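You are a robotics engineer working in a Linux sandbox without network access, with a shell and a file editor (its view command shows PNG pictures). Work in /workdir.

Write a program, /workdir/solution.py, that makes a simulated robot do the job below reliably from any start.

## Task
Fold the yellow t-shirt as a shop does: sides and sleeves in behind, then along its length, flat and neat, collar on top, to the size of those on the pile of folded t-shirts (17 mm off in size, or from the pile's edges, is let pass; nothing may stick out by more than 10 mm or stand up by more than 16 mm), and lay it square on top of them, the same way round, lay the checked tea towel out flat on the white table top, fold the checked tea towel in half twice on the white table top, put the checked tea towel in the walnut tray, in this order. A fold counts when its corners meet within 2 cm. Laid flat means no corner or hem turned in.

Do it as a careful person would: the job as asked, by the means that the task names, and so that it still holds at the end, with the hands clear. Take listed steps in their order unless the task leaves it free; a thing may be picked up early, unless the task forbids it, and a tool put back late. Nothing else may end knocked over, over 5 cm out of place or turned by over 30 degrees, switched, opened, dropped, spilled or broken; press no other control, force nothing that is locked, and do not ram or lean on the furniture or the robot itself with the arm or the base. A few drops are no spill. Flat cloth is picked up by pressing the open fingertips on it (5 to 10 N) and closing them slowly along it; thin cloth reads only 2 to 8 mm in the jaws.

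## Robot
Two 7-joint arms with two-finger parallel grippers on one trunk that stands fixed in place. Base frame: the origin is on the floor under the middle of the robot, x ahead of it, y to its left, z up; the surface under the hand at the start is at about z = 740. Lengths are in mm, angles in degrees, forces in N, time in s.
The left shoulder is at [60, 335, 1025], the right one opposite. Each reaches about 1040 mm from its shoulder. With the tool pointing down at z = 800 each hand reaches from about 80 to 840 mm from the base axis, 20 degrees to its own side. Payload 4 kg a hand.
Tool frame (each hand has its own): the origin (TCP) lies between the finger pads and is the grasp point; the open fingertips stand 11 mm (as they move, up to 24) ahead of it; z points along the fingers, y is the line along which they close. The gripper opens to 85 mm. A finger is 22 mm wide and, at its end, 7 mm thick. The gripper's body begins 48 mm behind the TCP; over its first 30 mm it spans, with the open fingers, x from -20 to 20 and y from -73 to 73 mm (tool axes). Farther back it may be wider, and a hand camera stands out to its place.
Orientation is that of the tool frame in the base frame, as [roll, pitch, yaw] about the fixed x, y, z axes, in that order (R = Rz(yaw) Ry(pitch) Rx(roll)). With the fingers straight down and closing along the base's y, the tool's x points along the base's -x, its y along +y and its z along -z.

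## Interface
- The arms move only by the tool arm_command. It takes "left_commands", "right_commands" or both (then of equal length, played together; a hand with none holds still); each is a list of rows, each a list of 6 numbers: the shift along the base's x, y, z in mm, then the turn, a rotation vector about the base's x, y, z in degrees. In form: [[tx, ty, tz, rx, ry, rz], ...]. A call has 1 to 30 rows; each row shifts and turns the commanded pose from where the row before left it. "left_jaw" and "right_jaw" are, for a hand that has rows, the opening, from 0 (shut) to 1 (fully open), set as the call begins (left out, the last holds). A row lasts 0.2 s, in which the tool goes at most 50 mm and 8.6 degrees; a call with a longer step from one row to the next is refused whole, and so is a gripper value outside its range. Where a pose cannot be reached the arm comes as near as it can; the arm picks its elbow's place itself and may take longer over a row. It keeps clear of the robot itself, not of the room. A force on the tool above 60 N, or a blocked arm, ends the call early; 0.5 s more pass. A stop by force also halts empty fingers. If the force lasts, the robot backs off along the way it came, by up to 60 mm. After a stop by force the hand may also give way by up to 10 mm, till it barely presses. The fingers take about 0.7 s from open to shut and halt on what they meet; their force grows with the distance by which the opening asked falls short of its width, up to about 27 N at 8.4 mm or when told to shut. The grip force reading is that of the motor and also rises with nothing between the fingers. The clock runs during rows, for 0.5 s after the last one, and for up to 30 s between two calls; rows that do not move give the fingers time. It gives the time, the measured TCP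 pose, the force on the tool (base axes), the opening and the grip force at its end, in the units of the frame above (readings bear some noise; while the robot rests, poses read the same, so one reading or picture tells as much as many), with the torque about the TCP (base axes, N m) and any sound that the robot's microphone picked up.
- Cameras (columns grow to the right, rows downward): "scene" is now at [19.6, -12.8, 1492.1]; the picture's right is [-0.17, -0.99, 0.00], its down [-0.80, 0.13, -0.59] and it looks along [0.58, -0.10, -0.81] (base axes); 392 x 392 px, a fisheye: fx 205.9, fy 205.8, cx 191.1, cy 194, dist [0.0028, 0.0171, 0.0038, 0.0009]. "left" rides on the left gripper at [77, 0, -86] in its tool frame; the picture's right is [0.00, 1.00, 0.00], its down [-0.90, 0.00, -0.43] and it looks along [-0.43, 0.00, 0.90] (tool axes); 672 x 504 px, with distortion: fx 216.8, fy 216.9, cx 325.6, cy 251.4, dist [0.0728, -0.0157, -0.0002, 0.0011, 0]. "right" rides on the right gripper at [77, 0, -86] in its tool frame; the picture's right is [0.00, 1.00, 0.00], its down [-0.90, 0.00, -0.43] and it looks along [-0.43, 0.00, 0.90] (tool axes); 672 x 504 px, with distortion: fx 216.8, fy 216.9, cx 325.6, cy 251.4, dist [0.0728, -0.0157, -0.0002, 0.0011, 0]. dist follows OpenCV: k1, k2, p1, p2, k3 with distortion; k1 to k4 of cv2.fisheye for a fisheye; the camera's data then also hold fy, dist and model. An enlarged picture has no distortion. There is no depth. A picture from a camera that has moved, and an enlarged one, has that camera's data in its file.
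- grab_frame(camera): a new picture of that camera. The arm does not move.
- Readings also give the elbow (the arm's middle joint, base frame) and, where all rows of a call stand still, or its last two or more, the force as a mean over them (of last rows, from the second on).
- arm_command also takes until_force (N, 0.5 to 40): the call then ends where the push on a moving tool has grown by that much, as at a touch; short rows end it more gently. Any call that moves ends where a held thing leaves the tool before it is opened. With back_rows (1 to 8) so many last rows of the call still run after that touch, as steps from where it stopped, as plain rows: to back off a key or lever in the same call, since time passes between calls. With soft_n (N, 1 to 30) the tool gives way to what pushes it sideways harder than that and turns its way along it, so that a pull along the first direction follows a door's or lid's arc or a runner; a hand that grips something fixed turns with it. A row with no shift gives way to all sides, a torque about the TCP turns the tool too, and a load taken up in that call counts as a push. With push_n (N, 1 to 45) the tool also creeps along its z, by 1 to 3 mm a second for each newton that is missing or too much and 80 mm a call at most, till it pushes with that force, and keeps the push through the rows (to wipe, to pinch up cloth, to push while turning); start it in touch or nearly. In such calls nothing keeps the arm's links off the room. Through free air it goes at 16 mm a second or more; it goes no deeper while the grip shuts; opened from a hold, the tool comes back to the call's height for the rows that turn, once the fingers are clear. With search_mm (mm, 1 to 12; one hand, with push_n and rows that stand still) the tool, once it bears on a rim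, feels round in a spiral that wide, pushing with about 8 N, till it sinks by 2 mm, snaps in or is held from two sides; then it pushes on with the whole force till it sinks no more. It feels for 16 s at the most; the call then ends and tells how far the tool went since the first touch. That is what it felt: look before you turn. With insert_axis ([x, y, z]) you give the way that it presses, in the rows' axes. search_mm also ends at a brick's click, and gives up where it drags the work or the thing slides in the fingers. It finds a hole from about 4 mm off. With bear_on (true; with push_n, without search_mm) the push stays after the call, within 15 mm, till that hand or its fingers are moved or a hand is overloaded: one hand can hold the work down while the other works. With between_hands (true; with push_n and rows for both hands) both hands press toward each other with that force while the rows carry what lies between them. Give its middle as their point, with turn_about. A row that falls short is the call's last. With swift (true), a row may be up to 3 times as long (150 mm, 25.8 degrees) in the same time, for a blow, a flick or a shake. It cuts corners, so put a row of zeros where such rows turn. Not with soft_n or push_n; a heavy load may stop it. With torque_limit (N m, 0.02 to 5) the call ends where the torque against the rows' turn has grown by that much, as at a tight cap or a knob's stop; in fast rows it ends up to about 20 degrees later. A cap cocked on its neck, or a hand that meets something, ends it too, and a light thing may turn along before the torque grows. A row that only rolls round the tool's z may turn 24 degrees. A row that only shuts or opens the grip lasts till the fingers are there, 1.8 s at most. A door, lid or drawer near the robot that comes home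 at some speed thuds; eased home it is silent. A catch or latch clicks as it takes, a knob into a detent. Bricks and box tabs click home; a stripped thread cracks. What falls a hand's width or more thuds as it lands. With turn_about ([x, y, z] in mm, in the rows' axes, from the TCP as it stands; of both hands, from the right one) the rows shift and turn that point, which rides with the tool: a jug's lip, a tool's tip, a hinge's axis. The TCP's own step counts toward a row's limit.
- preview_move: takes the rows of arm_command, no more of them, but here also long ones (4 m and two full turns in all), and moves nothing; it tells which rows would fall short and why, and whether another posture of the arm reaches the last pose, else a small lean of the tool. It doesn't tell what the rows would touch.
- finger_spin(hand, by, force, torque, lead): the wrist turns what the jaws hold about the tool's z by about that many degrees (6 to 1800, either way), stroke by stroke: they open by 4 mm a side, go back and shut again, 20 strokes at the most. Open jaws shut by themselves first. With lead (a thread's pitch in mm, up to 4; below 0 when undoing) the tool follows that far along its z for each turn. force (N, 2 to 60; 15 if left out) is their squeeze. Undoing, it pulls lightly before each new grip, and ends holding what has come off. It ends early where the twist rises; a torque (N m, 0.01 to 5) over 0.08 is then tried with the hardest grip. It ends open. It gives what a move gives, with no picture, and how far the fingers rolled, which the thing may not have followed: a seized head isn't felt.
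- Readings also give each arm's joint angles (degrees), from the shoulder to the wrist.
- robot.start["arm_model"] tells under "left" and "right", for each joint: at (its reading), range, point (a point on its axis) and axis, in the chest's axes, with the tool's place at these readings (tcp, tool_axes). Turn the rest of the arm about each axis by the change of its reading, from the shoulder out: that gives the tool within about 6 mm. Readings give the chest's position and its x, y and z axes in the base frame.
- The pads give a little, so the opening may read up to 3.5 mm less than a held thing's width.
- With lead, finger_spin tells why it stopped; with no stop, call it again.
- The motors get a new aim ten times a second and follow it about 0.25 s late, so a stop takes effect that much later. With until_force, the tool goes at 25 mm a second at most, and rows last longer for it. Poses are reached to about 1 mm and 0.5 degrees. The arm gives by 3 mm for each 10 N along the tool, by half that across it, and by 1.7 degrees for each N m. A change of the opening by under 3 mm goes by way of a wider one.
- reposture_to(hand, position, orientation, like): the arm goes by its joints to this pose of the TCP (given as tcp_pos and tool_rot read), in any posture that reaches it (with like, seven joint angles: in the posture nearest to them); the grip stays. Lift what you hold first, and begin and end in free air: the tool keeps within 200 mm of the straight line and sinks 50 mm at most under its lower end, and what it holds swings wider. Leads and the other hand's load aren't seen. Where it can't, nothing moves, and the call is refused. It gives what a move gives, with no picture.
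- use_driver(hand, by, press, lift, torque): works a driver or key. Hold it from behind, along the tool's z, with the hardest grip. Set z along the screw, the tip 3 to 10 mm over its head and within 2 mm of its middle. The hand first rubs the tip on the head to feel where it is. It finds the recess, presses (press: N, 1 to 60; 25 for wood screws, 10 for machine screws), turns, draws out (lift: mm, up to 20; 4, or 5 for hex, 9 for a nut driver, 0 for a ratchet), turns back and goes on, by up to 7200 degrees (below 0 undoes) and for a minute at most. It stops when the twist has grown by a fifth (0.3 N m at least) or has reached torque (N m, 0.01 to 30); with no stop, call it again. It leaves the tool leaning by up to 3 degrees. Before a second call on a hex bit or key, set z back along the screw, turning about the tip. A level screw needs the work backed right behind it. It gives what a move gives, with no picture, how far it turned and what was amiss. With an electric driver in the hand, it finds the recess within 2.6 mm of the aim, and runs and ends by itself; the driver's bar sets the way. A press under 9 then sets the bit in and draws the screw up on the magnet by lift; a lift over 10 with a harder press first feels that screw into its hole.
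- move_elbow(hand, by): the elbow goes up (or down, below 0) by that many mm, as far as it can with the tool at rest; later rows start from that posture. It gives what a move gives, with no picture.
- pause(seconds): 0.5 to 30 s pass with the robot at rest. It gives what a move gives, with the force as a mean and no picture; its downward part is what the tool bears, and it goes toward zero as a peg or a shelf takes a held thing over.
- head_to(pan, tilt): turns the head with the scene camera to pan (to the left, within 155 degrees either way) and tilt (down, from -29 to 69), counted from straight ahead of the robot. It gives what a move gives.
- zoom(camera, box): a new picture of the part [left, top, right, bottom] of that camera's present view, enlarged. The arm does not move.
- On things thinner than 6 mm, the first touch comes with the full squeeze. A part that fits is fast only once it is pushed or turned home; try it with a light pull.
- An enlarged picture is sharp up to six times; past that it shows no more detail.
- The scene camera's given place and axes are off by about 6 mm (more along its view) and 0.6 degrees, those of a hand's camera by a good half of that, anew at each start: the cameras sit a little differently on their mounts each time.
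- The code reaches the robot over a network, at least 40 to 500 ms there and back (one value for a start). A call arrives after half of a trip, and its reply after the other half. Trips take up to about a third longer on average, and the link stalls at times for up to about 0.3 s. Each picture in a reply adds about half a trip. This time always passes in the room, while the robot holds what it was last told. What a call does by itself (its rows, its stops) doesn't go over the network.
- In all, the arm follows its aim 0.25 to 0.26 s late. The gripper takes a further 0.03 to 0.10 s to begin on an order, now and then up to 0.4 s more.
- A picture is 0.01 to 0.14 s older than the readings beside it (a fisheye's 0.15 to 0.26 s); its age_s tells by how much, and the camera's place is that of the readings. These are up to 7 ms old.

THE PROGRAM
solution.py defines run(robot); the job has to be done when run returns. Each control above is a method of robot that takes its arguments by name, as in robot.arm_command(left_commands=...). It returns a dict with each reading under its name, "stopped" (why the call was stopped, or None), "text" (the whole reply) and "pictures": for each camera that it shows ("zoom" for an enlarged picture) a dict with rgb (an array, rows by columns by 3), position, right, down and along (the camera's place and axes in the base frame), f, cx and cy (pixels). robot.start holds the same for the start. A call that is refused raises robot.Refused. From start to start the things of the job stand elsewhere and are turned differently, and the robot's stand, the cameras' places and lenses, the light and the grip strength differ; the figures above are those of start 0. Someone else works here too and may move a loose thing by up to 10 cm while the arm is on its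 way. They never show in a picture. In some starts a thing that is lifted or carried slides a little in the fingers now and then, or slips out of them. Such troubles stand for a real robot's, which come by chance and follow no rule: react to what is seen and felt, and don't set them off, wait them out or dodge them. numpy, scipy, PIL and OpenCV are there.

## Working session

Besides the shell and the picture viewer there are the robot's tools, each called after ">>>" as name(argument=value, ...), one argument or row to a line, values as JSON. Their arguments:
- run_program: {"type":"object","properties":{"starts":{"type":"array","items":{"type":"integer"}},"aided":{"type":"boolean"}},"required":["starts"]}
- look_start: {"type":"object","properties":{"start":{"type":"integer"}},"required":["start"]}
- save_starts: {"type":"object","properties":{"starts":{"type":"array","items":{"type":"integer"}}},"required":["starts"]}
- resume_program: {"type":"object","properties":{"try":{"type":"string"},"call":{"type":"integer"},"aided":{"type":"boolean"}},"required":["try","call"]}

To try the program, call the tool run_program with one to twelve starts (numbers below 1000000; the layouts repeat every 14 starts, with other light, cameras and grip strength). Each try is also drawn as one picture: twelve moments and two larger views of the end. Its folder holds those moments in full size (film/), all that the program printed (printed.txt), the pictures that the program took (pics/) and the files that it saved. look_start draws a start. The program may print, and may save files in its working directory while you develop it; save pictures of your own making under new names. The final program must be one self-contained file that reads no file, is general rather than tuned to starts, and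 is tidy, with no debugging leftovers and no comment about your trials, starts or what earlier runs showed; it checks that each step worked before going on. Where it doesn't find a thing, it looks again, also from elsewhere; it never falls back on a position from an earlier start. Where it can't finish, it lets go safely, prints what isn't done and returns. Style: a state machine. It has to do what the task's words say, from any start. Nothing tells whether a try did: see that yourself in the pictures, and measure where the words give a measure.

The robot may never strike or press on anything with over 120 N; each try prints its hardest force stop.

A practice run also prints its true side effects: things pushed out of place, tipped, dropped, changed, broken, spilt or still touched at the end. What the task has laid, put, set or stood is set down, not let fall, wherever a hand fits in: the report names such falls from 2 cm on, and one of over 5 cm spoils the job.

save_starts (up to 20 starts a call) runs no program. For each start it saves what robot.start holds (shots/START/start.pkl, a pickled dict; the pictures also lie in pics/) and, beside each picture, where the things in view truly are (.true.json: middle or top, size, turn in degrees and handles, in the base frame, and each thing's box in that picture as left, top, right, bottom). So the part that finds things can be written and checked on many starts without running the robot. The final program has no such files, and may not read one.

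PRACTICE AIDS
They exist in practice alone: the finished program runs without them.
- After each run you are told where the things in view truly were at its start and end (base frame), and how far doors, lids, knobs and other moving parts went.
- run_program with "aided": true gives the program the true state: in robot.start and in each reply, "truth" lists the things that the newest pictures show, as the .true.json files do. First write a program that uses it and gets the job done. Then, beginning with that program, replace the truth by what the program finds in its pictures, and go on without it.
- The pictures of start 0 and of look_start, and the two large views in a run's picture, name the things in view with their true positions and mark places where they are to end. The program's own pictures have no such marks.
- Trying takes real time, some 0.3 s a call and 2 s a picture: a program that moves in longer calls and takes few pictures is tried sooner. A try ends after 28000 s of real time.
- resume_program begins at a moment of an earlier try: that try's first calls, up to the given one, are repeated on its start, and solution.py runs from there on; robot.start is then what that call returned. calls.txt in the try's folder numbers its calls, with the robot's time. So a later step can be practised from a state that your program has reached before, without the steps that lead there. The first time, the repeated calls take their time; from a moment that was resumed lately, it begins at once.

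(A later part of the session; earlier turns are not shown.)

```bash
cd /workdir && cat src/c_vision.py src/d_towel_vision.py src/e_shirt_vision.py
```

```text
# ---------------------------------------------------------------- head camera

class Picture:
    """An enlarged picture, which has no distortion, with its camera's corrected place."""

    def __init__(self, data, correction):
        self.data = data
        self.position = data["position"] + correction[:3]
        axes = np.array([data["right"], data["down"], data["along"]])
        self.axes = Rotation.from_rotvec(correction[3:], degrees=True).apply(axes)

    def pixels(self, points):
        seen = (points - self.position) @ self.axes.T
        return seen[..., :2] / seen[..., 2:] * self.data["f"] + [self.data["cx"], self.data["cy"]]

    def colours(self, points):
        """Colours at a grid of points in space, and which of the points are in the picture."""
        rgb = self.data["rgb"]
        pixels = self.pixels(points).astype(np.float32)
        inside = ((pixels >= 0) & (pixels <= np.array(rgb.shape[1::-1]) - 1)).all(axis=-1)
        return cv2.remap(rgb, pixels, None, cv2.INTER_CUBIC, borderMode=cv2.BORDER_REPLICATE), inside


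class TopView:
    """A part of the table redrawn as from above: far is up, left is left."""

    def __init__(self, low, high, mm, height, camera):
        self.high, self.mm, self.height, self.camera = np.array(high, float), mm, height, camera
        self.shape = tuple(np.ceil((self.high - low) / mm).astype(int))
        self.points = self.high - np.moveaxis(np.indices(self.shape), 0, -1) * mm
        self.rgb = self.value = self.warmth = self.yellowness = None

    def paint(self, rgb):
        """Take colours that are scaled so that the table is grey."""
        self.rgb = rgb
        logs = np.log(cv2.GaussianBlur(rgb, (0, 0), 0.8) + 0.03)
        self.value = rgb.max(axis=-1)
        self.warmth = logs[..., 0] - logs[..., 1]
        self.yellowness = logs[..., 1] - logs[..., 2]

    def place(self, columns_rows):
        return self.high - np.asarray(columns_rows, float)[..., ::-1] * self.mm

    def pixel(self, points):
        return ((self.high - points) / self.mm)[..., ::-1]

    def read(self, image, points):
        at = np.moveaxis(self.pixel(np.atleast_2d(points))[..., ::-1], -1, 0)
        return ndimage.map_coordinates(image, at, order=0 if image.dtype == bool else 1, mode="nearest")

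    def disc(self, radius):
        size = 2 * max(1, round(radius / self.mm)) + 1
        return cv2.getStructuringElement(cv2.MORPH_ELLIPSE, (size, size))

    def opened(self, mask, radius):
        return cv2.morphologyEx(mask.astype(np.uint8), cv2.MORPH_OPEN, self.disc(radius)) > 0

    def closed(self, mask, radius):
        return cv2.morphologyEx(mask.astype(np.uint8), cv2.MORPH_CLOSE, self.disc(radius)) > 0

    def grown(self, mask, radius):
        return cv2.dilate(mask.astype(np.uint8), self.disc(radius)) > 0

    def blurred(self, image, sigma):
        return cv2.GaussianBlur(image.astype(np.float32), (0, 0), sigma / self.mm)

    def area(self, mask):
        return mask.sum() * self.mm ** 2

    def outline(self, mask, step=2.0):
        """The mask's border, counter-clockwise as seen from above."""
        contours, _ = cv2.findContours(mask.astype(np.uint8), cv2.RETR_EXTERNAL, cv2.CHAIN_APPROX_NONE)
        border = self.place(max(contours, key=cv2.contourArea)[:, 0])
        if cv2.contourArea(border.astype(np.float32), oriented=True) < 0:
            border = border[::-1]
        border = resample(ndimage.gaussian_filter1d(border, 1.5, axis=0, mode="wrap"), step)
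        return border + outward(border) * self.mm / 2

    def at_height(self, points, height):
        """Where things seen at these points are, if they are that high over the table."""
        shrink = (self.camera[2] - np.asarray(height, float)) / (self.camera[2] - self.height)
        return self.camera[:2] + (points - self.camera[:2]) * shrink[..., None]

    def footprint(self, mask, near_height, far_height):
        """Outline of a thick thing: its near side is seen at its foot, its far side at its top."""
        border = self.outline(mask)
        facing = (outward(border) * unit(border - self.camera[:2])).sum(axis=1)
        return self.at_height(border, np.interp(facing, [-0.15, 0.15], [near_height, far_height]))


def outward(border, reach=3):
    return -left_of(unit(np.roll(border, -reach, axis=0) - np.roll(border, reach, axis=0)))


def main_patch(mask, weight=None):
    """The connected part of a mask with the most weight, holes filled."""
    labels, count = ndimage.label(mask)
    if count == 0:
        return mask
    sums = ndimage.sum_labels(mask if weight is None else weight, labels, range(1, count + 1))
    return ndimage.binary_fill_holes(labels == 1 + sums.argmax())


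class Eye:
    """Looks with the head camera, which is aimed once and then calibrated on the fingertips."""

    def __init__(self, arms):
        self.arms = arms
        self.correction = np.zeros(6)
        self.grey = None
        arms.call("head_to", pan=0, tilt=50)
        self.wide = arms.call("grab_frame", camera="scene")["pictures"]["scene"]

    def camera(self):
        """The camera's place, its height counted from the table."""
        return self.wide["position"] + self.correction[:3] - [0, 0, self.arms.table_z]

    def picture(self, points):
        """An enlarged picture that shows these points in space."""
        wide = self.wide
        seen = (points - wide["position"]) @ np.array([wide["right"], wide["down"], wide["along"]]).T
        angle = np.arctan2(norm(seen[:, :2]), seen[:, 2])
        bent = angle * (1 + sum(k * angle ** (2 * i + 2) for i, k in enumerate(wide["dist"])))
        pixels = unit(seen[:, :2]) * bent[:, None] * wide["f"] + [wide["cx"], wide["cy"]]
        middle = (pixels.min(axis=0) + pixels.max(axis=0)) / 2
        half = max(28, np.ptp(pixels, axis=0).max() / 2 + 4)
        box = np.clip(np.r_[middle - half, middle + half], 0, len(wide["rgb"])).round()
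        reply = self.arms.call("zoom", camera="scene", box=box.astype(int).tolist())
        return Picture(reply["pictures"]["zoom"], self.correction)

    def top_view(self, low, high, mm=1.0, height=0.0, tile=400.0):
        """Put a top view together from pictures that each show about tile mm of the table."""
        low, high = np.array(low, float), np.array(high, float)
        counts = np.ceil((high - low) / [1.25 * tile, tile]).astype(int)
        pictures = []
        for cell in np.ndindex(*counts):
            corners = low + (cell + np.array([[0, 0], [0, 1], [1, 0], [1, 1]])) * (high - low) / counts
            pictures.append(self.picture(np.c_[corners, [self.arms.table_z + height] * 4]))
        return self.compose(pictures, TopView(low, high, mm, height, self.camera()))

    def compose(self, pictures, view):
        points = np.dstack([view.points, np.full(view.shape, self.arms.table_z + view.height)])
        rgb = np.zeros(view.shape + (3,), np.float32)
        nearest = np.full(view.shape, np.inf)
        for picture in pictures:
            colours, inside = picture.colours(points)
            off_centre = np.abs(picture.pixels(points) - len(picture.data["rgb"]) / 2).max(axis=-1)
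            better = inside & (off_centre < nearest)
            rgb[better], nearest[better] = colours[better], off_centre[better]
        view.paint(rgb / self.table_colour(rgb[np.isfinite(nearest)]).astype(np.float32))
        return view

    def table_colour(self, colours):
        """The table's colour among these: the commonest bright tint at first, later the like of it."""
        colours = colours[::5] + 1.0
        tints = -np.diff(np.log(colours), axis=1)
        if self.grey is None:
            bright = colours.min(axis=1) >= np.median(colours.min(axis=1))
            self.grey = np.median(colours[bright], axis=0)
        alike = norm(tints + np.diff(np.log(self.grey))) < 0.08
        return np.median(colours[alike], axis=0) if alike.mean() > 0.03 else self.grey

    def fingertip(self, hand):
        """(picture data, true point, its pixel) for the end of the dark line between the shut pads."""
        tip, turn = self.arms.measured(hand)
        side, across, down = turn.as_matrix().T
        mark, mm = tip - 11 * side, 0.25
        picture = self.picture(mark + np.array([[-25], [25]]))
        grid = np.arange(-45, 30, mm)[:, None, None] * down + np.arange(-30, 30, mm)[:, None] * across
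        grey = cv2.GaussianBlur(picture.colours(mark + grid)[0].mean(axis=-1), (0, 0), 1) + 8
        ridge = np.minimum(np.roll(grey, 9, axis=1), np.roll(grey, -9, axis=1)) - grey
        ridge[:, :9] = ridge[:, -9:] = 0
        row, column = np.unravel_index(ndimage.uniform_filter1d(ridge, 72, axis=0).argmax(), ridge.shape)
        line = ridge[:, max(0, column - 2):column + 3].max(axis=1)
        strength = np.median(line[max(0, row - 30):row + 30])
        if strength < 0.12 * grey[row, column]:
            return None
        end = row + np.argmax(np.cumsum(line[row:] - strength / 2))
        return picture.data, mark, picture.pixels(mark + grid[end, column])

    def calibrate(self, sightings):
        def errors(correction):
            misses = [(Picture(data, correction).pixels(mark) - pixel) / data["f"] * norm(mark - data["position"])
                      for data, mark, pixel in sightings]
            return np.r_[np.ravel(misses) / 0.6, correction / [7, 7, 7, 0.7, 0.7, 0.7]]

        self.correction = optimize.least_squares(errors, self.correction, loss="soft_l1", f_scale=1.5).x


# ---------------------------------------------------------------- finding things

def fit_box(border):
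    """The rectangle that a roughly rectangular outline follows; its heading runs along its length."""
    (x, y), size, angle = cv2.minAreaRect(border.astype(np.float32))
    box = Box((x, y), angle, size) if size[0] >= size[1] else Box((x, y), angle + 90, size[::-1])

    def errors(v):
        return Box(v[:2], v[2], v[3:]).beyond(border)

    v = optimize.least_squares(errors, np.r_[box.origin, box.angle, box.size], loss="cauchy", f_scale=2).x
    return Box(v[:2], v[2], v[3:])


def bounding_box(border, angle):
    local = Frame((0, 0), angle).local(border)
    middle = (local.min(axis=0) + local.max(axis=0)) / 2
    return Box(Frame((0, 0), angle).world(middle), angle, np.ptp(local, axis=0))


def find_table(view):
    xs, ys = np.moveaxis(view.points, -1, 0)
    plain = (np.hypot(view.warmth, view.yellowness) < 0.1) & (view.value > 0.45)
    white = main_patch(view.opened(plain & (xs < xs.max() - 150), 8))
    if view.area(white) < 2e5:
        raise Setback("the white table top is not in view")
    near = np.median(np.where(white, xs, np.inf).min(axis=0)[white.any(axis=0)]) + 14
    right, left = (sign * np.median(np.where(white, sign * ys, np.inf).min(axis=1)[white.any(axis=1)])
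                   for sign in (1, -1))
    return Box((near + TABLE_DEPTH / 2, (left + right) / 2), 0, (TABLE_DEPTH, left - right))


def shirt_mask(view, table):
    yellow = (view.yellowness > 0.45) & (view.yellowness > 1.5 * view.warmth) & (view.warmth > -0.1)
    return main_patch(view.opened(yellow & (table.beyond(view.points) < 60), 1.5))


def red_checks(view):
    return (view.warmth > 0.55) & (view.yellowness < 0.4 * view.warmth) & (view.value > 0.45)


def find_tray(view, table):
    brown = (view.warmth > 0.12) & (view.yellowness > -0.2) & (view.yellowness < 0.55) & (view.value < 0.8)
    brown &= table.beyond(view.points) < 8
    wood = main_patch(view.opened(ndimage.binary_fill_holes(view.closed(brown, 3)), 12), view.opened(brown, 16))
    if view.area(wood) < 2.5e4:
        raise Setback("the tray is not in view")
    hull = np.zeros(view.shape, np.uint8)
    cv2.fillConvexPoly(hull, cv2.convexHull(np.argwhere(wood)[:, ::-1].astype(np.int32)), 1)
    return fit_box(view.footprint(hull > 0, 0, TRAY_HEIGHT))


def collar_first(border):
    """The rectangle round a folded shirt, headed toward the end that the shoulders and neck notch."""
    angle = fit_box(border).angle
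    for _ in range(2):
        box = bounding_box(border, angle)
        local = box.local(border)
        sides = [local[(abs(local[:, 0]) < 0.36 * box.size[0]) & (sign * local[:, 1] > 0.3 * box.size[1])]
                 for sign in (1, -1)]
        slopes = [np.polyfit(*side.T, 1)[0] for side in sides if len(side) > 5]
        angle += np.degrees(np.arctan(np.mean(slopes or [0])))
    box = bounding_box(border, angle)
    local = box.local(border)
    notch = [-box.beyond(border[sign * local[:, 0] > 0.3 * box.size[0]]).mean() for sign in (1, -1)]
    return bounding_box(border, wrap(angle + (180 if notch[1] > notch[0] else 0)))


def find_pile(view, table, height):
    tint = np.hypot(view.warmth, view.yellowness)
    cool = (tint > 0.2) & (view.warmth < 0) & (table.beyond(view.points) < -8)
    pile = main_patch(view.opened(cool, 12))
    if view.area(pile) < 2e4:
        raise Setback("the pile is not in view")
    hue = np.degrees(np.arctan2(view.yellowness, -view.warmth))
    top = main_patch(view.opened(cool & view.grown(pile, 12) & (abs(hue - np.median(hue[pile])) < 35), 2))
    return collar_first(view.footprint(top, height - 11, height - 11))


# ---------------------------------------------------------------- reading the towel

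def towel_mask(view, table):
    """Red and pink checks, and the white ones that lie between them."""
    red = view.opened(red_checks(view) & (table.beyond(view.points) < 60), 1.5)
    tinted = (view.warmth > 0.14) & (view.yellowness < 0.55 * view.warmth) & (view.value > 0.3)
    tinted = view.opened(tinted & view.grown(red, 1.3 * CHECK), 1).astype(np.uint8)
    half = round(0.68 * CHECK / view.mm)
    padded = np.pad(tinted, half + 1)
    bridged = padded.copy()
    for angle in range(0, 180, 10):
        line = np.zeros((2 * half + 1, 2 * half + 1), np.uint8)
        end = np.round(half * ray(angle)).astype(int)
        cv2.line(line, (half - end).tolist(), (half + end).tolist(), 1)
        bridged |= cv2.morphologyEx(padded, cv2.MORPH_CLOSE, line | line[::-1, ::-1])
    return main_patch(bridged[half + 1:-half - 1, half + 1:-half - 1] > 0, red)


class Cloth:
    """A cloth as it is seen lying on the table."""

    def __init__(self, view, mask, far_height=2.0):
        self.view, self.mask = view, mask
        self.border = view.footprint(mask, 1.0, far_height)
        self.area = cv2.contourArea(self.border.astype(np.float32))
        self.centre = view.points[mask].mean(axis=0)

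    def extreme(self, direction):
        return self.border[(self.border @ direction).argmax()]

    def inward(self, point, radius=45.0):
        """Direction from a point of the outline into the cloth."""
        cloth = self.view.points[self.mask]
        near = cloth[norm(cloth - point) < radius]
        return unit((near.mean(axis=0) if len(near) else self.centre) - point)

    def polygon(self, tolerance=5.0):
        """The outline as few straight sides; cut-off corners are restored."""
        points = list(cv2.approxPolyDP(self.border.astype(np.float32), tolerance, True)[:, 0].astype(float))
        while len(points) > 4:
            sides = np.roll(points, -1, axis=0) - points
            turns = wrap(heading(sides) - np.roll(heading(sides), 1))
            both = turns + np.roll(turns, -1)
            cut = (norm(sides) < 1.6 * CHECK) & (both > 0) & (both < 125) & (np.minimum(turns, both - turns) > 0)
            if abs(turns).min() < 14:
                del points[abs(turns).argmin()]
            elif cut.any():
                i = np.where(cut, norm(sides), np.inf).argmin()
                after = (i + 1) % len(points)
                reach = np.linalg.solve(np.c_[sides[i - 1], sides[after]], sides[i])[0]
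                points[i] = points[i] + reach * sides[i - 1]
                del points[after]
            else:
                break
        return np.array(points)


class Towel(Cloth):
    """Its hems run with the checks, so they can be told from most folds."""

    def __init__(self, view, mask):
        super().__init__(view, mask)
        down, right = np.gradient(view.blurred(np.sqrt(np.clip(view.warmth, 0.02, 1)), 1.5))
        slope = (down + 1j * right) * ~view.grown(~mask, 4)
        weave = slope ** 4 / (abs(slope) ** 2 + 1e-12)
        self.weave = [view.blurred(part, 3) for part in (weave.real, weave.imag, abs(weave))]
        self.corners = self.polygon()
        self.sides = np.roll(self.corners, -1, axis=0) - self.corners
        self.turns = wrap(heading(self.sides) - np.roll(heading(self.sides), 1))
        self.hem_like = np.array([self.with_checks(*side) for side in zip(self.corners, self.sides)])
        self.corner_like = np.array([self.corner_likeness(i) for i in range(len(self.corners))])

    def with_checks(self, start, side):
        """1 where the checks just inside a side run along it, 0 where they run askew."""
        strip = start + np.linspace(0, 1, 40)[:, None, None] * side
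        strip = strip + np.arange(4, 30, 3)[:, None] * left_of(unit(side))
        real, imaginary, total = (self.view.read(part, strip).sum() for part in self.weave)
        askew = wrap(heading([real, imaginary]) / 4 - heading(side), 90)
        return np.exp(-(askew / 11) ** 2) * min(1.0, np.hypot(real, imaginary) / (0.14 * total + 1e-9))

    def corner_likeness(self, i):
        before, after = (side * min(1, 55 / norm(side)) for side in (self.sides[i - 1], self.sides[i]))
        checks = min(self.with_checks(self.corners[i] - before, before), self.with_checks(self.corners[i], after))
        return checks * np.exp(-((self.turns[i] - 90) / 25) ** 2) * min(norm(before), norm(after), 45) / 45


# ---------------------------------------------------------------- reading the shirt
# Pattern points are (from the hem toward the collar, to the left of the middle).

SHIRT_LENGTH, HEM_HALF, SLEEVE_TIP = 435.0, 151.0, np.array([342.0, 243.0])
PATTERN = {
    "hem": [(0, HEM_HALF), (0, 0)],
    "waist": [(110, 153), (0, HEM_HALF)],
    "chest": [(235, 156), (110, 153)],
    "shoulder": [(428, 62), (395, 130)],
    "collar": [(421, 0), (424, 28), (SHIRT_LENGTH, 50), (428, 62)],
}


def pattern_edge(part):
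    """Rows of [point, outward direction] along a part of the flat shirt's outline, both halves."""
    rows = []
    for start, end in itertools.pairwise(np.array(PATTERN[part], float)):
        for point in np.linspace(start, end, 2 * round(norm(end - start) / 9) + 1)[1::2]:
            rows.append([*point, *-left_of(unit(end - start))])
    return np.vstack([rows, np.array(rows) * [1, -1, 1, -1]])


class Shirt(Cloth):
    """Parts of its outline are recognised by laying the pattern on it."""

    TURN_WEIGHT = 14.0

    def __init__(self, view, mask):
        super().__init__(view, mask, 5.0)
        self.tree = cKDTree(np.c_[self.border, self.TURN_WEIGHT * outward(self.border)])
        self.print_shows = view.area(mask & (view.warmth > 0.75) & ~view.grown(~mask, 6)) > 150

    def nearest(self, frame, edge):
        apart, index = self.tree.query(np.c_[frame.world(edge[:, :2]), self.TURN_WEIGHT * edge[:, 2:] @ frame.axes])
        return apart, self.border[index]

    def match(self, frame, *parts):
        """From 0 to 1, how well the worst half of these parts is met."""
        misses = (self.nearest(frame, pattern_edge(part))[0].reshape(2, -1) for part in parts)
        return min(np.exp(-(miss / 12) ** 2).mean(axis=1).min() for miss in misses)

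    def refine(self, frame, edge):
        for reach in np.geomspace(40, 8, 14):
            apart, seen = self.nearest(frame, edge)
            weight = 1 / (1 + (apart / reach) ** 2) ** 2
            middle, seen_middle = (np.average(points, axis=0, weights=weight) for points in (edge[:, :2], seen))
            spread = ((edge[:, :2] - middle).T * weight) @ (seen - seen_middle)
            angle = heading([np.trace(spread), spread[0, 1] - spread[1, 0]])
            frame = Frame(seen_middle - Frame((0, 0), angle).world(middle), angle)
        return frame

    def fit(self, *parts):
        """The pattern's frame in which these parts lie best on the outline."""
        edge = np.vstack([pattern_edge(part) for part in parts])
        frames = []
        for angle in range(0, 360, 20):
            along = Frame(self.centre, angle).local(self.border)[:, 0]
            back = along.min() if "hem" in parts else along.max() - SHIRT_LENGTH
            frames += [self.refine(Frame(Frame(self.centre, angle).world([back, aside]), angle), edge)
                       for aside in (-50, 0, 50)]
        return max(frames, key=lambda frame: np.exp(-(self.nearest(frame, edge)[0] / 10) ** 2).mean())
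```

```bash
cd /workdir && cat src/f_handling.py dev/harness.py dev/common.py dev/e6.py
```

```text
# ---------------------------------------------------------------- handling cloth and tray

class Bench:
    """The table, what stands on it, and the handling that shirt and towel share."""

    ZONE_HALF_WIDTH = 255.0

    def __init__(self, arms):
        self.arms = arms
        self.eye = Eye(arms)
        self.table = self.tray = self.pile = self.zone = None
        self.pile_height = 40.0
        self.cloth_borders = {}

    # -- looking

    def calibrate(self):
        sightings = []
        for x in (430, 650):
            spots = {hand: np.array([x, 190 * SIDE[hand]]) for hand in HANDS}
            self.arms.move({hand: pose(spot, 120, heading(spot - self.eye.camera()[:2]))
                            for hand, spot in spots.items()}, jaws=dict.fromkeys(HANDS, 0), rest=3)
            sightings += [self.eye.fingertip(hand) for hand in HANDS]
        sightings = [sighting for sighting in sightings if sighting]
        if len(sightings) < 3:
            raise Setback("the head camera does not make out the fingertips")
        self.eye.calibrate(sightings)

    def close_view(self, border, margin=45.0, tile=330.0):
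        return self.eye.top_view(border.min(axis=0) - margin, border.max(axis=0) + margin, tile=tile)

    def survey(self):
        """Find the table and all that is on it."""
        self.arms.withdraw()
        view = self.eye.top_view((290, -900), (1100, 900), mm=2, tile=650)
        self.table = self.table or find_table(view)
        masks = {"shirt": shirt_mask(view, self.table), "towel": towel_mask(view, self.table)}
        self.cloth_borders = {name: view.outline(mask, 12) for name, mask in masks.items()
                              if view.area(mask) > 4e3}
        self.tray = find_tray(view, self.table)
        return view

    def look(self, name):
        """(top view, mask) of the shirt or the towel, close up."""
        self.arms.withdraw()
        mask_of = shirt_mask if name == "shirt" else towel_mask
        view = self.eye.top_view(*self.zone.corners(70)[[2, 0]], mm=2, tile=800)
        mask = mask_of(view, self.table)
        if view.area(mask) < 4e3 or mask[:, :8].any() or mask[:, -8:].any():
            view = self.eye.top_view(*self.table.corners(70)[[2, 0]], mm=2, tile=700)
            mask = mask_of(view, self.table)
        if view.area(mask) >= 4e3:
            view = self.close_view(view.outline(mask), 35)
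            mask = mask_of(view, self.table)
        if view.area(mask) < 4e3:
            raise Setback(f"the {name} is not in view")
        self.cloth_borders[name] = view.outline(mask, 12)
        return view, mask

    def choose_zone(self):
        """The strip of table to work on: before the robot, clear of the pile, with room beside it."""
        pile, table = self.pile.corners(12)[:, 1], self.table
        ys = np.arange(-300.0, 301.0, 5.0)
        on_pile = np.minimum(ys - pile.min(), pile.max() - ys) + self.ZONE_HALF_WIDTH
        cramped = abs(ys - table.origin[1]) + 460 - table.size[1] / 2
        y = ys[np.argmin(abs(ys) + 20 * np.maximum(0, on_pile) + 3 * np.maximum(0, cramped))]
        self.zone = Box((table.origin[0], y), 0, (table.size[0], 2 * self.ZONE_HALF_WIDTH))

    def spot(self, depth, aside=0.0):
        """A point of the working strip, counted from the middle of its near edge."""
        return self.zone.world([depth - self.zone.size[0] / 2, aside])

    # -- the tray

    def tray_room(self, places):
        """Free room round the tray at each of these [x, y, heading]."""
        obstacles = np.vstack([resample(self.pile.corners(12), 20), *self.cloth_borders.values()])
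        half = self.tray.size / 2 + 4
        along = ray(places[:, 2])
        offsets = obstacles - places[:, None, :2]
        apart = np.maximum(abs((offsets * along[:, None]).sum(axis=-1)) - half[0],
                           abs((offsets * left_of(along)[:, None]).sum(axis=-1)) - half[1])
        to_edges = self.table.size / 2 - abs(places[:, :2] - self.table.origin) - self.tray_extent(places)
        return np.minimum(apart.min(axis=1), to_edges.min(axis=1))

    def tray_extent(self, places):
        along = abs(ray(places[:, 2]))
        return along * (self.tray.size[0] / 2 + 4) + along[:, ::-1] * (self.tray.size[1] / 2 + 4)

    def tray_places(self, step=20):
        """Places on the table for the tray, as [x, y, heading]."""
        low, high = self.table.corners(-110)[[2, 0]]
        axes = (np.arange(low[0], high[0], step), np.arange(low[1], high[1], step),
                self.tray.angle + np.arange(-90, 91, 15))
        return np.stack(np.meshgrid(*axes), axis=-1).reshape(-1, 3)

    def tray_route(self, goal):
        """The shortest free way to slide the tray to a place, straight or with one bend."""
        start = np.r_[self.tray.origin, self.tray.angle]
        needed = min(12, *(self.tray_room(np.array([start, goal])) - 3))
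        bends = self.tray_places(50)
        bends = np.vstack([(start + goal) / 2, bends[self.tray_room(bends) > needed]])
        lengths = norm(bends - start) + norm(bends - goal)
        for bend in bends[np.argsort(lengths)[:400]]:
            route = np.vstack([np.linspace(start, bend, 13), np.linspace(bend, goal, 13)[1:]])
            if self.tray_room(route).min() > needed:
                return route[::4]
        return None

    def tray_grips(self, route):
        """(cost, plan) for each way that one hand can hold a rim all along the route."""
        found = []
        for hand, rim, flip, tilt in itertools.product(HANDS, range(4), (90, -90), (0, 15, 30, 42)):
            spots = route[:, :2] + (self.tray.size[rim % 2] / 2) * ray(route[:, 2] + 90 * rim)
            yaws = route[:, 2] + 90 * rim + flip
            rolls = yaws - heading(spots - SHOULDER[hand][:2])
            unwind = wrap(rolls.mean()) - rolls.mean()
            track = np.array([pose(spot, TRAY_FLOOR + 5, yaw + unwind, tilt * ray(yaw))
                              for spot, yaw in zip(spots, yaws)])
            roll = abs(rolls + unwind).max()
            if roll < 150 and all(self.arms.posture(hand, p, p[4:])[2] for p in track):
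                found.append((tilt + 0.1 * roll + 8 * (rim % 2 == 0), {hand: track}))
        return sorted(found, key=lambda grip: grip[0])

    def slide_tray(self, goals):
        """Take the tray by its rim and slide it to the first of the goals that can be reached."""
        arms = self.arms
        for goal in goals:
            route = self.tray_route(goal)
            for _, plan in self.tray_grips(route)[:3] if route is not None else []:
                (hand, track), = plan.items()
                if not arms.can_follow([{hand: raised(track[0], 110)}] + as_path(plan)):
                    continue
                arms.move({hand: raised(track[0], 110)}, {hand: raised(track[0], 35)}, jaws={hand: 40})
                arms.move({hand: track[0], "step": 12})
                arms.move(jaws={hand: 0}, rest=1)
                arms.check_hold([hand])
                arms.move(*as_path({hand: raised(track, 2)}, step=35), {hand: track[-1]})
                arms.move(jaws={hand: 36}, rest=1)
                arms.move({hand: raised(track[-1], 90)})
                return
        raise Setback("no way to move the tray")

    # -- cloth

    def take(self, plan, opening):
        """Pinch the cloth at the first poses of a plan."""
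        poses = as_path(plan)[0]
        self.arms.hover(poses, opening, 130)
        self.arms.pinch(poses, opening)

    def shift_heap(self, start, goal):
        """Take a heap of cloth by its middle and slide it aside."""
        arms = self.arms
        plan = arms.choose([[pose(start, 6, 0), pose(start, 20, 0), pose(goal, 20, 0), pose(goal, 12, 0)]], 90)
        (hand, track), = plan.items()
        arms.move({hand: raised(track[0], 140)}, {hand: raised(track[0], 30)}, {hand: track[0], "step": 15},
                  jaws={hand: 75})
        arms.move(jaws={hand: 0}, rest=1)
        arms.check_hold([hand])
        arms.move(*as_path(plan, 1))
        arms.let_go([hand], 70)

    def draw(self, start, goal, lift=25.0, opening=40.0):
        """Pinch a point of a cloth and draw it along the table."""
        yaw = heading(goal - start)
        track = [pose(start, 2, yaw), pose(start + 0.25 * (goal - start), lift, yaw),
                 pose(start + 0.8 * (goal - start), lift, yaw), pose(goal, 5, yaw)]
        plan = self.arms.choose([track], 90)
        self.take(plan, opening)
        self.arms.move(*as_path(plan, 1))
        self.arms.let_go(plan, away=dict.fromkeys(plan, 15 * unit(goal - start)))

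    def trail_out(self, point, yaw, length):
        """Hang a cloth from one point and lay it out long across the working strip."""
        arms = self.arms
        plan = arms.choose([[pose(point, 2, yaw)]], 40)
        (hand, track), = plan.items()
        self.take(plan, 42)
        yaw = np.clip(track[0][3], -60, 60)

        def at(aside, height, **extra):
            return {hand: pose(self.spot(200, 35 + SIDE[hand] * aside), height, yaw), **extra}

        arms.move({hand: raised(track[0], 200)}, at(0, length + 60), at(-260, length + 25), rest=4)
        arms.move(at(-170, length - 50, step=35), at(190, 55), at(260, 5, step=30))
        arms.let_go([hand], away={hand: np.array([0, 20 * SIDE[hand]])})

    def lift_and_lay(self, grips, hang, away, opening=40.0, near=70.0, splay=(0.0, 0.0)):
        """Hang a cloth from two (point, yaw) grips, stretch it and lay it down trailing.

        hang(span) is how far it hangs. The held edge ends at the near or, with away, the far side.
        """
        arms = self.arms
        grips = sorted(grips, key=lambda grip: -grip[0][1])
        plan = self.choose_lift(grips, away)
        self.take(plan, opening)
        yaws = {hand: plan[hand][1][3] for hand in HANDS}
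        span = norm(plan["left"][1][:2] - plan["right"][1][:2])

        def pair(depth, height, width, **extra):
            return {**{hand: pose(self.spot(depth, SIDE[hand] * width / 2), height, yaws[hand])
                       for hand in HANDS}, **extra}

        depth, high = (200 if away else 400), hang(span) + 50
        arms.move({hand: raised(arms.at[hand], 150) for hand in HANDS}, pair(depth, high, span))
        arms.check_hold(HANDS)
        arms.move(pair(depth, high, min(540, span + 300), step=6), until_force=2.8)
        span = norm(arms.at["left"][:2] - arms.at["right"][:2]) - 6
        self.hung(span)
        length = hang(span)
        sense = 1 if away else -1
        end = near + length if away else near
        arms.move(pair(end - sense * (length + 90), length + 30, span), rest=3)
        path = [pair(end - sense * (length - 20), length - 45, span, step=36)]
        if max(splay) > 0:
            path += [pair(end - sense * 15, 80, span),
                     pair(end - sense * (15 + splay[0]), 25, span - 2 * splay[1], step=30),
                     pair(end - sense * (15 + splay[0]), 10, span - 2 * splay[1])]
        else:
            path += [pair(end - sense * 70, 45, span)]
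        arms.move(*path, pair(end, 4, span, step=25))
        arms.check_hold(HANDS)
        arms.let_go(HANDS, away={hand: np.array([10 * sense, 8 * SIDE[hand]]) for hand in HANDS})

    def hung(self, span):
        pass

    def choose_lift(self, grips, away):
        """Plan from the two pinches to where the hands hold the cloth side by side."""
        span = max(150, norm(grips[0][0] - grips[1][0]) - 15)
        found = []
        for ordered in (grips, grips[::-1]):
            turn = wrap(90 - heading(ordered[0][0] - ordered[1][0]))
            tracks = [[pose(point, 2, yaw), pose(self.spot(300, SIDE[hand] * span / 2), 200, yaw + turn)]
                      for hand, (point, yaw) in zip(HANDS, ordered)]
            if abs(turn) < 125:
                found += [(cost + 0.4 * abs(turn), plan) for cost, plan in self.arms.plans(tracks, 40, [HANDS])]
        return self.arms.first_workable(found)

    def fold(self, points, crease, lands, *, opening=36.0, short=0.0, tilt=(0.0, 30.0), arch=0.7, twist=90.0,
             slack=20.0):
        """Pinch at the points and turn them over the crease, a frame headed the way they go."""
        arms = self.arms
        onward, tracks = crease.axes[0], []
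        middle = np.mean(points, axis=0)
        for point in points:
            radius, aside = crease.local(point) * [-1, 1]
            turn = np.radians([0, 35, 70, 105, 140, 165, 180])
            part = turn / np.pi
            along = -radius * np.cos(turn) - short * part
            along[1:3] += 0.12 * radius
            height = 2 + arch * (radius - short / 2) * np.sin(turn) + (lands - 2) * np.sqrt(part)
            lean = tilt[0] - (tilt[0] + tilt[1]) * np.minimum(1, 1.5 * part)
            apart = 15 * unit(middle - point) * (norm(middle - point) < 100)
            tracks.append([pose(crease.world([a, aside]), h, crease.angle + twist, t * onward + apart)
                           for a, h, t in zip(along, height, lean)])
        plan = arms.choose(tracks, slack)
        self.take(plan, opening)
        arms.move(*as_path(plan, 1, step=36))
        arms.check_hold(plan)
        self.held()
        arms.let_go(plan, away=dict.fromkeys(plan, 45 * onward), rise=12)

    def carry(self, ways, span, *, twist=90.0, opening=40.0, stretch=0.0, settle=3):
        """Pinch the cloth at two points and lead both hands, side by side, through the ways.

        A way is (frame, along, height, lean): the hands' middle lies that far along the frame's heading.
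        They rest after the first few ways, let go at the last but one and leave by the last.
        """
        arms = self.arms
        apart = np.interp(span, [140, 260], [15, 0])
        plan = arms.choose([[pose(frame.world([along, sign * (span + stretch * (i > 0)) / 2]), height,
                                  frame.angle + twist, [lean, -sign * apart] @ frame.axes)
                             for i, (frame, along, height, lean) in enumerate(ways)] for sign in (1, -1)], 10 if twist else 30)
        self.take(plan, opening)
        arms.move(*as_path(plan, 1, settle, step=40), rest=1)
        arms.check_hold(HANDS)
        self.held()
        arms.move(*as_path(plan, settle, -1, step=30))
        arms.check_hold(HANDS)
        out = {hand: track[-1] - track[-2] for hand, track in plan.items()}
        arms.let_go(HANDS, away={hand: out[hand][:2] for hand in HANDS}, rise=out["left"][2])

    def push_pile(self, goal):
        """Slide the pile lengthwise with the edges of two upright fingers."""
        arms, pile = self.arms, self.pile
        behind = -np.sign(pile.local(goal.origin)[0])

        def at(frame, gap):
            return pose(frame.world([behind * (pile.size[0] / 2 + 12 + gap), 0]), 4 - finger_retreat(FULL_OPENING),
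                        pile.angle + wrap(frame.angle - pile.angle))

        plan = arms.choose([[at(pile, 40), at(pile, 0), at(goal, 0), at(goal, 25)]], 0)
        (hand, track), = plan.items()
        arms.hover({hand: track[0]}, FULL_OPENING, 130)
        arms.move({hand: raised(track[0], 25)}, *as_path(plan, 0, 2, step=12))
        arms.move({hand: track[2], "step": 20})
        arms.move({hand: track[3]})

    def held(self):
        pass


# ---- development harness
import time, pickle, json, traceback
SH, TW = 'yellow t-shirt', 'checked tea towel'
LOG = open('log.txt', 'a')
def log(*a):
    print(*a, file=LOG, flush=True)
def rnd(v, n=0):
    v = np.round(np.asarray(v, float), n)
    return (v.astype(int) if n == 0 else v).tolist()
class Spy:
    def __init__(s, robot):
        s._r = robot; s.start = robot.start; s.Refused = robot.Refused; s.truth = {}; s.n = 0; s.t0 = time.time()
        s._t(robot.start)
    def _t(s, r):
        for t in r.get('truth') or []: s.truth[t['name']] = t
    def show(s, name):
        t = s.truth.get(name)
        if t: log('   T', name[:6], {k: rnd(t[k], 2 if k == 'lies_open' else 0) for k in ('own_corners', 'neck', 'lies_open', 'top_z', 'corners', 'centre', 'yaw') if k in t})
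    def __getattr__(s, name):
        f = getattr(s._r, name)
        def g(**k):
            t = time.time()
            try: r = f(**k)
            except s.Refused as e:
                log('REFUSED', name, e); raise
            s.n += 1; s._t(r)
            msg = '%d %s real %.1f (%.0f)' % (s.n, name, time.time() - t, time.time() - s.t0)
            if 'left_tcp_pos' in r:
                n = max([len(v) for a, v in k.items() if a.endswith('commands')] + [0])
                msg += ' sim %.1f rows %d %s %s' % (r['time_s'], n, {a: (round(v, 2) if isinstance(v, float) else v) for a, v in k.items() if not isinstance(v, list)} or '', r['stopped'] or '')
                for h in HANDS:
                    if h + '_commands' in k or k.get('hand') == h:
                        msg += '\n      %s %s F%s w%.1f g%.0f q%s' % (h[0], rnd(r[h + '_tcp_pos'], 1), rnd(r.get(h + '_mean force', r[h + '_contact_force']), 1), r[h + '_gripper_width'], r[h + '_finger_force'], rnd(r[h + '_joint angles']))
                for l in r['text'].split('\n'):
                    if not l.startswith(('left_', 'right_', 'time_s', 'chest', 'head', 'left joints', 'right joints', 'stopped')): msg += '\n     !! ' + l
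            elif name == 'preview_move': msg += ' ' + r['text']
            for c, p in r['pictures'].items():
                cv2.imwrite('c%03d_%s.png' % (s.n, k.get('camera', c)), p['rgb'][:, :, ::-1])
                json.dump({a: (np.asarray(v).tolist()) for a, v in p.items() if a != 'rgb'}, open('c%03d_%s.json' % (s.n, k.get('camera', c)), 'w'))
            log(msg)
            return r
        return g
SHIRT_XY = [(770,341),(789,308),(799,521),(796,297),(786,136),(809,328),(794,323),(778,440),(787,250),(785,367),(787,184),(773,509),(780,293),(793,504)]
def start_number():
    import os, re
    return int(re.search(r'start(\d+)', os.getcwd()).group(1))
class DevBench(Bench):
    name = SH; k = 0
    def hung(self, span):
        log('SPAN', round(span)); A = self.arms
        m = (A.measured('left')[0] + A.measured('right')[0]) / 2
        self.keep(self.eye.picture(np.array([m + [0, -260, 30], m + [0, 260, 30], m + [0, 0, -470]])).data['rgb'][:, :, ::-1], 'hang')
    def held(self):
        p = np.array([self.arms.measured(h)[0] for h in HANDS if self.arms.holds(h)])
        self.keep(self.eye.picture(np.vstack([p + [120, 120, 0], p - [120, 120, 0]])).data['rgb'][:, :, ::-1], 'held')
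    def keep(self, im, tag):
        self.k += 1; cv2.imwrite('v%02d_%s_%d.jpg' % (self.k, tag, self.arms.robot.n), im); self.arms.robot.show(self.name)
    def look(self, name):
        self.name = SH if name == 'shirt' else TW
        v, m = super().look(name)
        im = np.clip(v.rgb[:, :, ::-1] * 160, 0, 255).astype(np.uint8).copy()
        if name == 'towel':
            t = Towel(v, m)
            cv2.polylines(im, [v.pixel(t.corners).astype(np.int32)], True, (0, 255, 0), 1)
            for c, q in zip(t.corners, t.corner_like):
                if q > 0.15: cv2.putText(im, '%.1f' % q, tuple(int(x) for x in v.pixel(c + 22 * t.inward(c)) - [12, -4]), 0, 0.55, (255, 0, 0), 2)
        H = max(im.shape[:2] + (480,)); im = np.pad(im, ((0, H - im.shape[0]), (0, H - im.shape[1]), (0, 0)))
        self.keep(im, name)
        pickle.dump(dict(high=v.high, mm=v.mm, camera=v.camera, rgb=v.rgb.astype(np.float16), table=(self.table.origin, self.table.size), truth=self.arms.robot.truth.get(self.name)), open('v%02d_%s.pkl' % (self.k, name), 'wb'))
        return v, m
    def top(self, xy, z=260, hand=None):
        hand = hand or ('left' if xy[1] > 0 else 'right')
        self.arms.move({hand: pose(np.array(xy) + [-30, 0], z, 0, (25, 0))}, jaws={hand: 85}, rest=1)
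        self.keep(self.arms.call('zoom', camera=hand, box=[190, 130, 460, 330])['pictures']['zoom']['rgb'][:, :, ::-1], 'top')

def run(robot):
    robot = Spy(robot)
    try: exp(robot)
    except Exception: log(traceback.format_exc()); print(traceback.format_exc().split('\n')[-2][-100:])

def setup(robot):
    A = Arms(robot)
    for h in HANDS: A.reset_posture(h)
    B = DevBench(A); B.calibrate(); v = B.survey(); B.pile = find_pile(v, B.table, 42); B.pile_height = 42
    B.pile = find_pile(B.close_view(B.pile.corners(), 60, 420), B.table, 42); B.tray = find_tray(B.close_view(B.tray.corners(), 60, 480), B.table)
    B.choose_zone()
    log('CORR', rnd(B.eye.correction, 3)); log('ZONE', rnd(B.zone.origin), 'table', rnd(B.table.origin), rnd(B.table.size), 'pile', rnd(B.pile.origin), rnd(B.pile.angle, 1), rnd(B.pile.size), 'tray', rnd(B.tray.origin), rnd(B.tray.angle, 1), rnd(B.tray.size))
    for n in ('folded blue t-shirt', 'linen tray'): robot.show(n)
    def inzone(P): return B.ZONE_HALF_WIDTH + B.tray_extent(P)[:, 1] - abs(P[:, 1] - B.zone.origin[1])
    now = np.r_[B.tray.origin, B.tray.angle]
    if inzone(now[None])[0] > 15:
        P = B.tray_places(); P = P[inzone(P) < 30]; P = P[B.tray_room(P) > 15]
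        cost = norm(P - now) + 8 * np.maximum(0, inzone(P)) + 4 * np.maximum(0, 45 - B.tray_room(P))
        B.slide_tray(P[np.argsort(cost)[:200:10]]); B.survey(); robot.show('linen tray')
    return A, B
def tried(f, *a, **k):
    try: f(*a, **k); return True
    except Setback as e:
        log('SETBACK', e); B = f.__self__; A = B.arms
        held = [h for h in HANDS if A.holds(h) and A.at[h][2] > 30]
        if held:
            A.move({h: pose([max(420, A.at[h][0] - A.at[h][2]), A.at[h][1]], 8, A.at[h][3]) for h in HANDS if A.jaws[h] == 0})
        A.let_go([h for h in HANDS if A.jaws[h] == 0] or ['left'], 40); return False

def see_pile(B):
    B.arms.withdraw(); v = B.eye.top_view((330, -800), (850, 150), mm=2, tile=950); P = find_pile(v, B.table, 42)
    v = B.close_view(P.corners(), 60, 420); B.pile = find_pile(v, B.table, 42)
    T = B.arms.robot.truth
    log('PILE', rnd(B.pile.origin), rnd(B.pile.angle - 90, 1), [(rnd(T[n]['centre']), rnd(T[n]['yaw'], 1)) for n in ('folded blue t-shirt', 'folded green t-shirt')]); return B.pile
def heap_grips(sh):
    O = Cloth(sh.view, sh.view.opened(sh.mask, 9)); out = []
    for a in (140, -112):
        p = O.extreme(ray(a)); n = O.inward(p); out.append((p + 18 * n, heading(n)))
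    return out
def strip_frame(sh, F):
    loc = F.local(sh.border); lo, hi = loc[:, 0].min(), loc[:, 0].max(); mid = loc[:, 1].mean()
    keep = (loc[:, 0] > lo + 35) & (loc[:, 0] < hi - 45)
    k = [np.polyfit(*loc[keep & (s * (loc[:, 1] - mid) > 0)].T, 1) for s in (1, -1)]
    b = bounding_box(sh.border, F.angle + np.degrees(np.arctan((k[0][0] + k[1][0]) / 2)))
    log('STRIP widths', rnd([np.polyval(k[0] - k[1], x) for x in (lo, hi)]), 'box', rnd(b.size), rnd(b.origin), rnd(b.angle))
    return b
def side_view(B, P):
    A = B.arms; A.move({'left': pose(P.world([250, 0]), 110, P.angle - 180, -62 * P.axes[0])}, jaws={'left': 85}, rest=1)
    B.keep(A.call('zoom', camera='left', box=[230, 140, 420, 290])['pictures']['zoom']['rgb'][:, :, ::-1], 'side')
def exp(robot):
    s = start_number(); A, B = setup(robot); y0 = B.zone.origin[1]; home = B.pile
    # shoulder grip u, side twist, tilt, final
    V = {0: (112, 90, 0, 1), 1: (130, 90, 35, 1), 2: (130, 90, 35, 1), 3: (112, 0, 0, 1), 4: (130, 90, 0, 1), 5: (112, 90, 35, 2), 6: (130, 90, 0, 2), 7: (112, 90, 35, 1),
         8: (112, 0, 30, 1), 9: (130, 90, 20, 2), 10: (112, 90, 20, 1), 11: (130, 90, 20, 1)}[s % 14]
    log('VARIANT', V)
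    tb = B.cloth_borders['towel']; c = (tb.min(0) + tb.max(0)) / 2 - [12, 0]
    if tb[:, 1].min() < max(y0, -20) + 215: tried(B.shift_heap, c, np.array([490, c[1] + y0 + 275 - tb[:, 1].min()]))
    look = lambda: Shirt(*B.look('shirt'))
    sh = look(); g = heap_grips(sh)
    if g[1][0][1] > y0 - 20:
        tried(B.draw, g[1][0], np.array([700, y0 - 100])); sh = look()
    tried(B.lift_and_lay, heap_grips(sh), lambda span: 390, True, 44)
    sh = look(); F = sh.fit('collar', 'shoulder', 'chest'); log('FIT', rnd(F.origin), rnd(F.angle), rnd([sh.match(F, p) for p in PATTERN], 2), sh.print_shows)
    def snap(p, ins, n): return sh.border[norm(sh.border - p).argmin()] + ins * n
    g = [(snap(F.world([405 - (V[0] - 112) / 2, V[0] * k]), 16, -F.axes[0]), F.angle) for k in (1, -1)]
    tried(B.lift_and_lay, g, lambda span: 385, False, 34, near=80)
    sh = look(); F = sh.fit(*PATTERN); log('FIT', rnd(F.origin), rnd(F.angle), rnd([sh.match(F, p) for p in PATTERN], 2), sh.print_shows)
    T = sh.fit('collar', 'shoulder'); neck = T.world([410, 0]); log('NECK', rnd(F.local(neck)))
    if norm(F.local(neck) - [410, 0]) < 30: F = Frame(F.origin, heading(neck - F.origin))
    tow = F.local([F.world([200, 0])[0], 70])[1]; k0 = 1 if tow > 0 else -1; tw = V[1]
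    for n, k in enumerate((k0, -k0)):
        loc = F.local(sh.border); extra = 3 if tw else -2
        if n == 0: us = np.array([88, 94]) * k + extra * k
        else:
            e = np.polyfit(*loc[(loc[:, 0] > 25) & (loc[:, 0] < 385) & (k * loc[:, 1] < 0)].T, 1); us = np.polyval(e, [15, 400]) + (np.array([176, 187]) + extra) * k
            log('EDGE', rnd(np.polyval(e, [15, 400])))
        ends = [loc[abs(loc[:, 1] - u) < 6][:, 0] for u in us]
        pts = np.array([F.world([ends[0].min() + 17, us[0]]), F.world([ends[1].max() - 19, us[1]])])
        C = Frame(pts.mean(0), heading(pts[1] - pts[0]) + 90 * k); t = abs(tow) if n == 0 else 0; e = t + (-12 if tw else 3)
        ways = [(0, 2, 0), (-60, 110, 0), (-165, 172, 0), (-150, 135, 0), (-90, 50, -V[2] / 2), (e - 33, 30, -V[2]), (e, 7, -V[2]), (e + 8 + 0.4 * V[2], 29, -V[2])]
        tried(B.carry, [(C, *w) for w in ways], norm(pts[1] - pts[0]), twist=tw, opening=36, stretch=4 if tw else -2)
        F = Frame(F.origin + t * C.axes[0], F.angle); sh = look()
    P = strip_frame(sh, F)
    want = np.array([500, sh.border[:, 1].min() - 30 - (home.corners()[:, 1].max() - home.origin[1])])
    d = np.clip(heading(want - home.origin) - home.angle, -11, 11) + home.angle; far = (want[1] - home.origin[1]) / ray(d)[1]
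    if far > 25: tried(B.push_pile, Frame(home.origin + ray(d) * far, home.angle))
    pile = see_pile(B); H = 42
    C = Frame(P.world([P.size[0] / 2 - (234 if V[3] == 1 else 38), 0]), P.angle + 180); G = Frame(pile.origin, C.angle + wrap(pile.angle - P.angle))
    back, top = (190, 232) if V[3] == 1 else (230, 410)
    turn = [(Frame(C.world([-back, 0]) * (1 - f) + f * G.world([-185, 0]), C.angle * (1 - f) + f * G.angle), 0, top, 0) for f in (0, 1 / 3, 2 / 3, 1)]
    if V[3] == 1: ways = [(C, 0, 2, 0), (C, -60, 135, 0)] + turn + [(G, -115, H + 160, 0), (G, -50, H + 135, 0), (G, 55, H + 50, -10), (G, 96, H + 12, -15), (G, 108, H + 36, -15)]
    else: ways = [(C, 0, 2, 0), (C, 110, 230, 0)] + [(Frame(C.world([back, 0]) * (1 - f) + f * G.world([-185, 0]), C.angle * (1 - f) + f * G.angle), 0, top, 0) for f in (0, 1 / 3, 2 / 3, 1)] + [(G, -115, H + 350, 0), (G, 20, H + 270, 0), (G, 135, H + 200, 0), (G, 60, H + 150, 0), (G, -25, H + 65, 0), (G, -60, H + 16, 0), (G, -80, H + 36, 0)]
    tried(B.carry, ways, 136, opening=44, settle=6)
    sh = look(); P = strip_frame(sh, pile); log('ONPILE', rnd(pile.local(sh.view.at_height(sh.border, 52)).min(0)), rnd(pile.local(sh.view.at_height(sh.border, 52)).max(0)))
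    B.top(pile.origin, 230); A.withdraw()
    try: side_view(B, pile)
    except Setback as e: log('SETBACK', e)
    A.withdraw()
    if far > 25: tried(B.push_pile, home)
    look(); robot.show('folded blue t-shirt')
```

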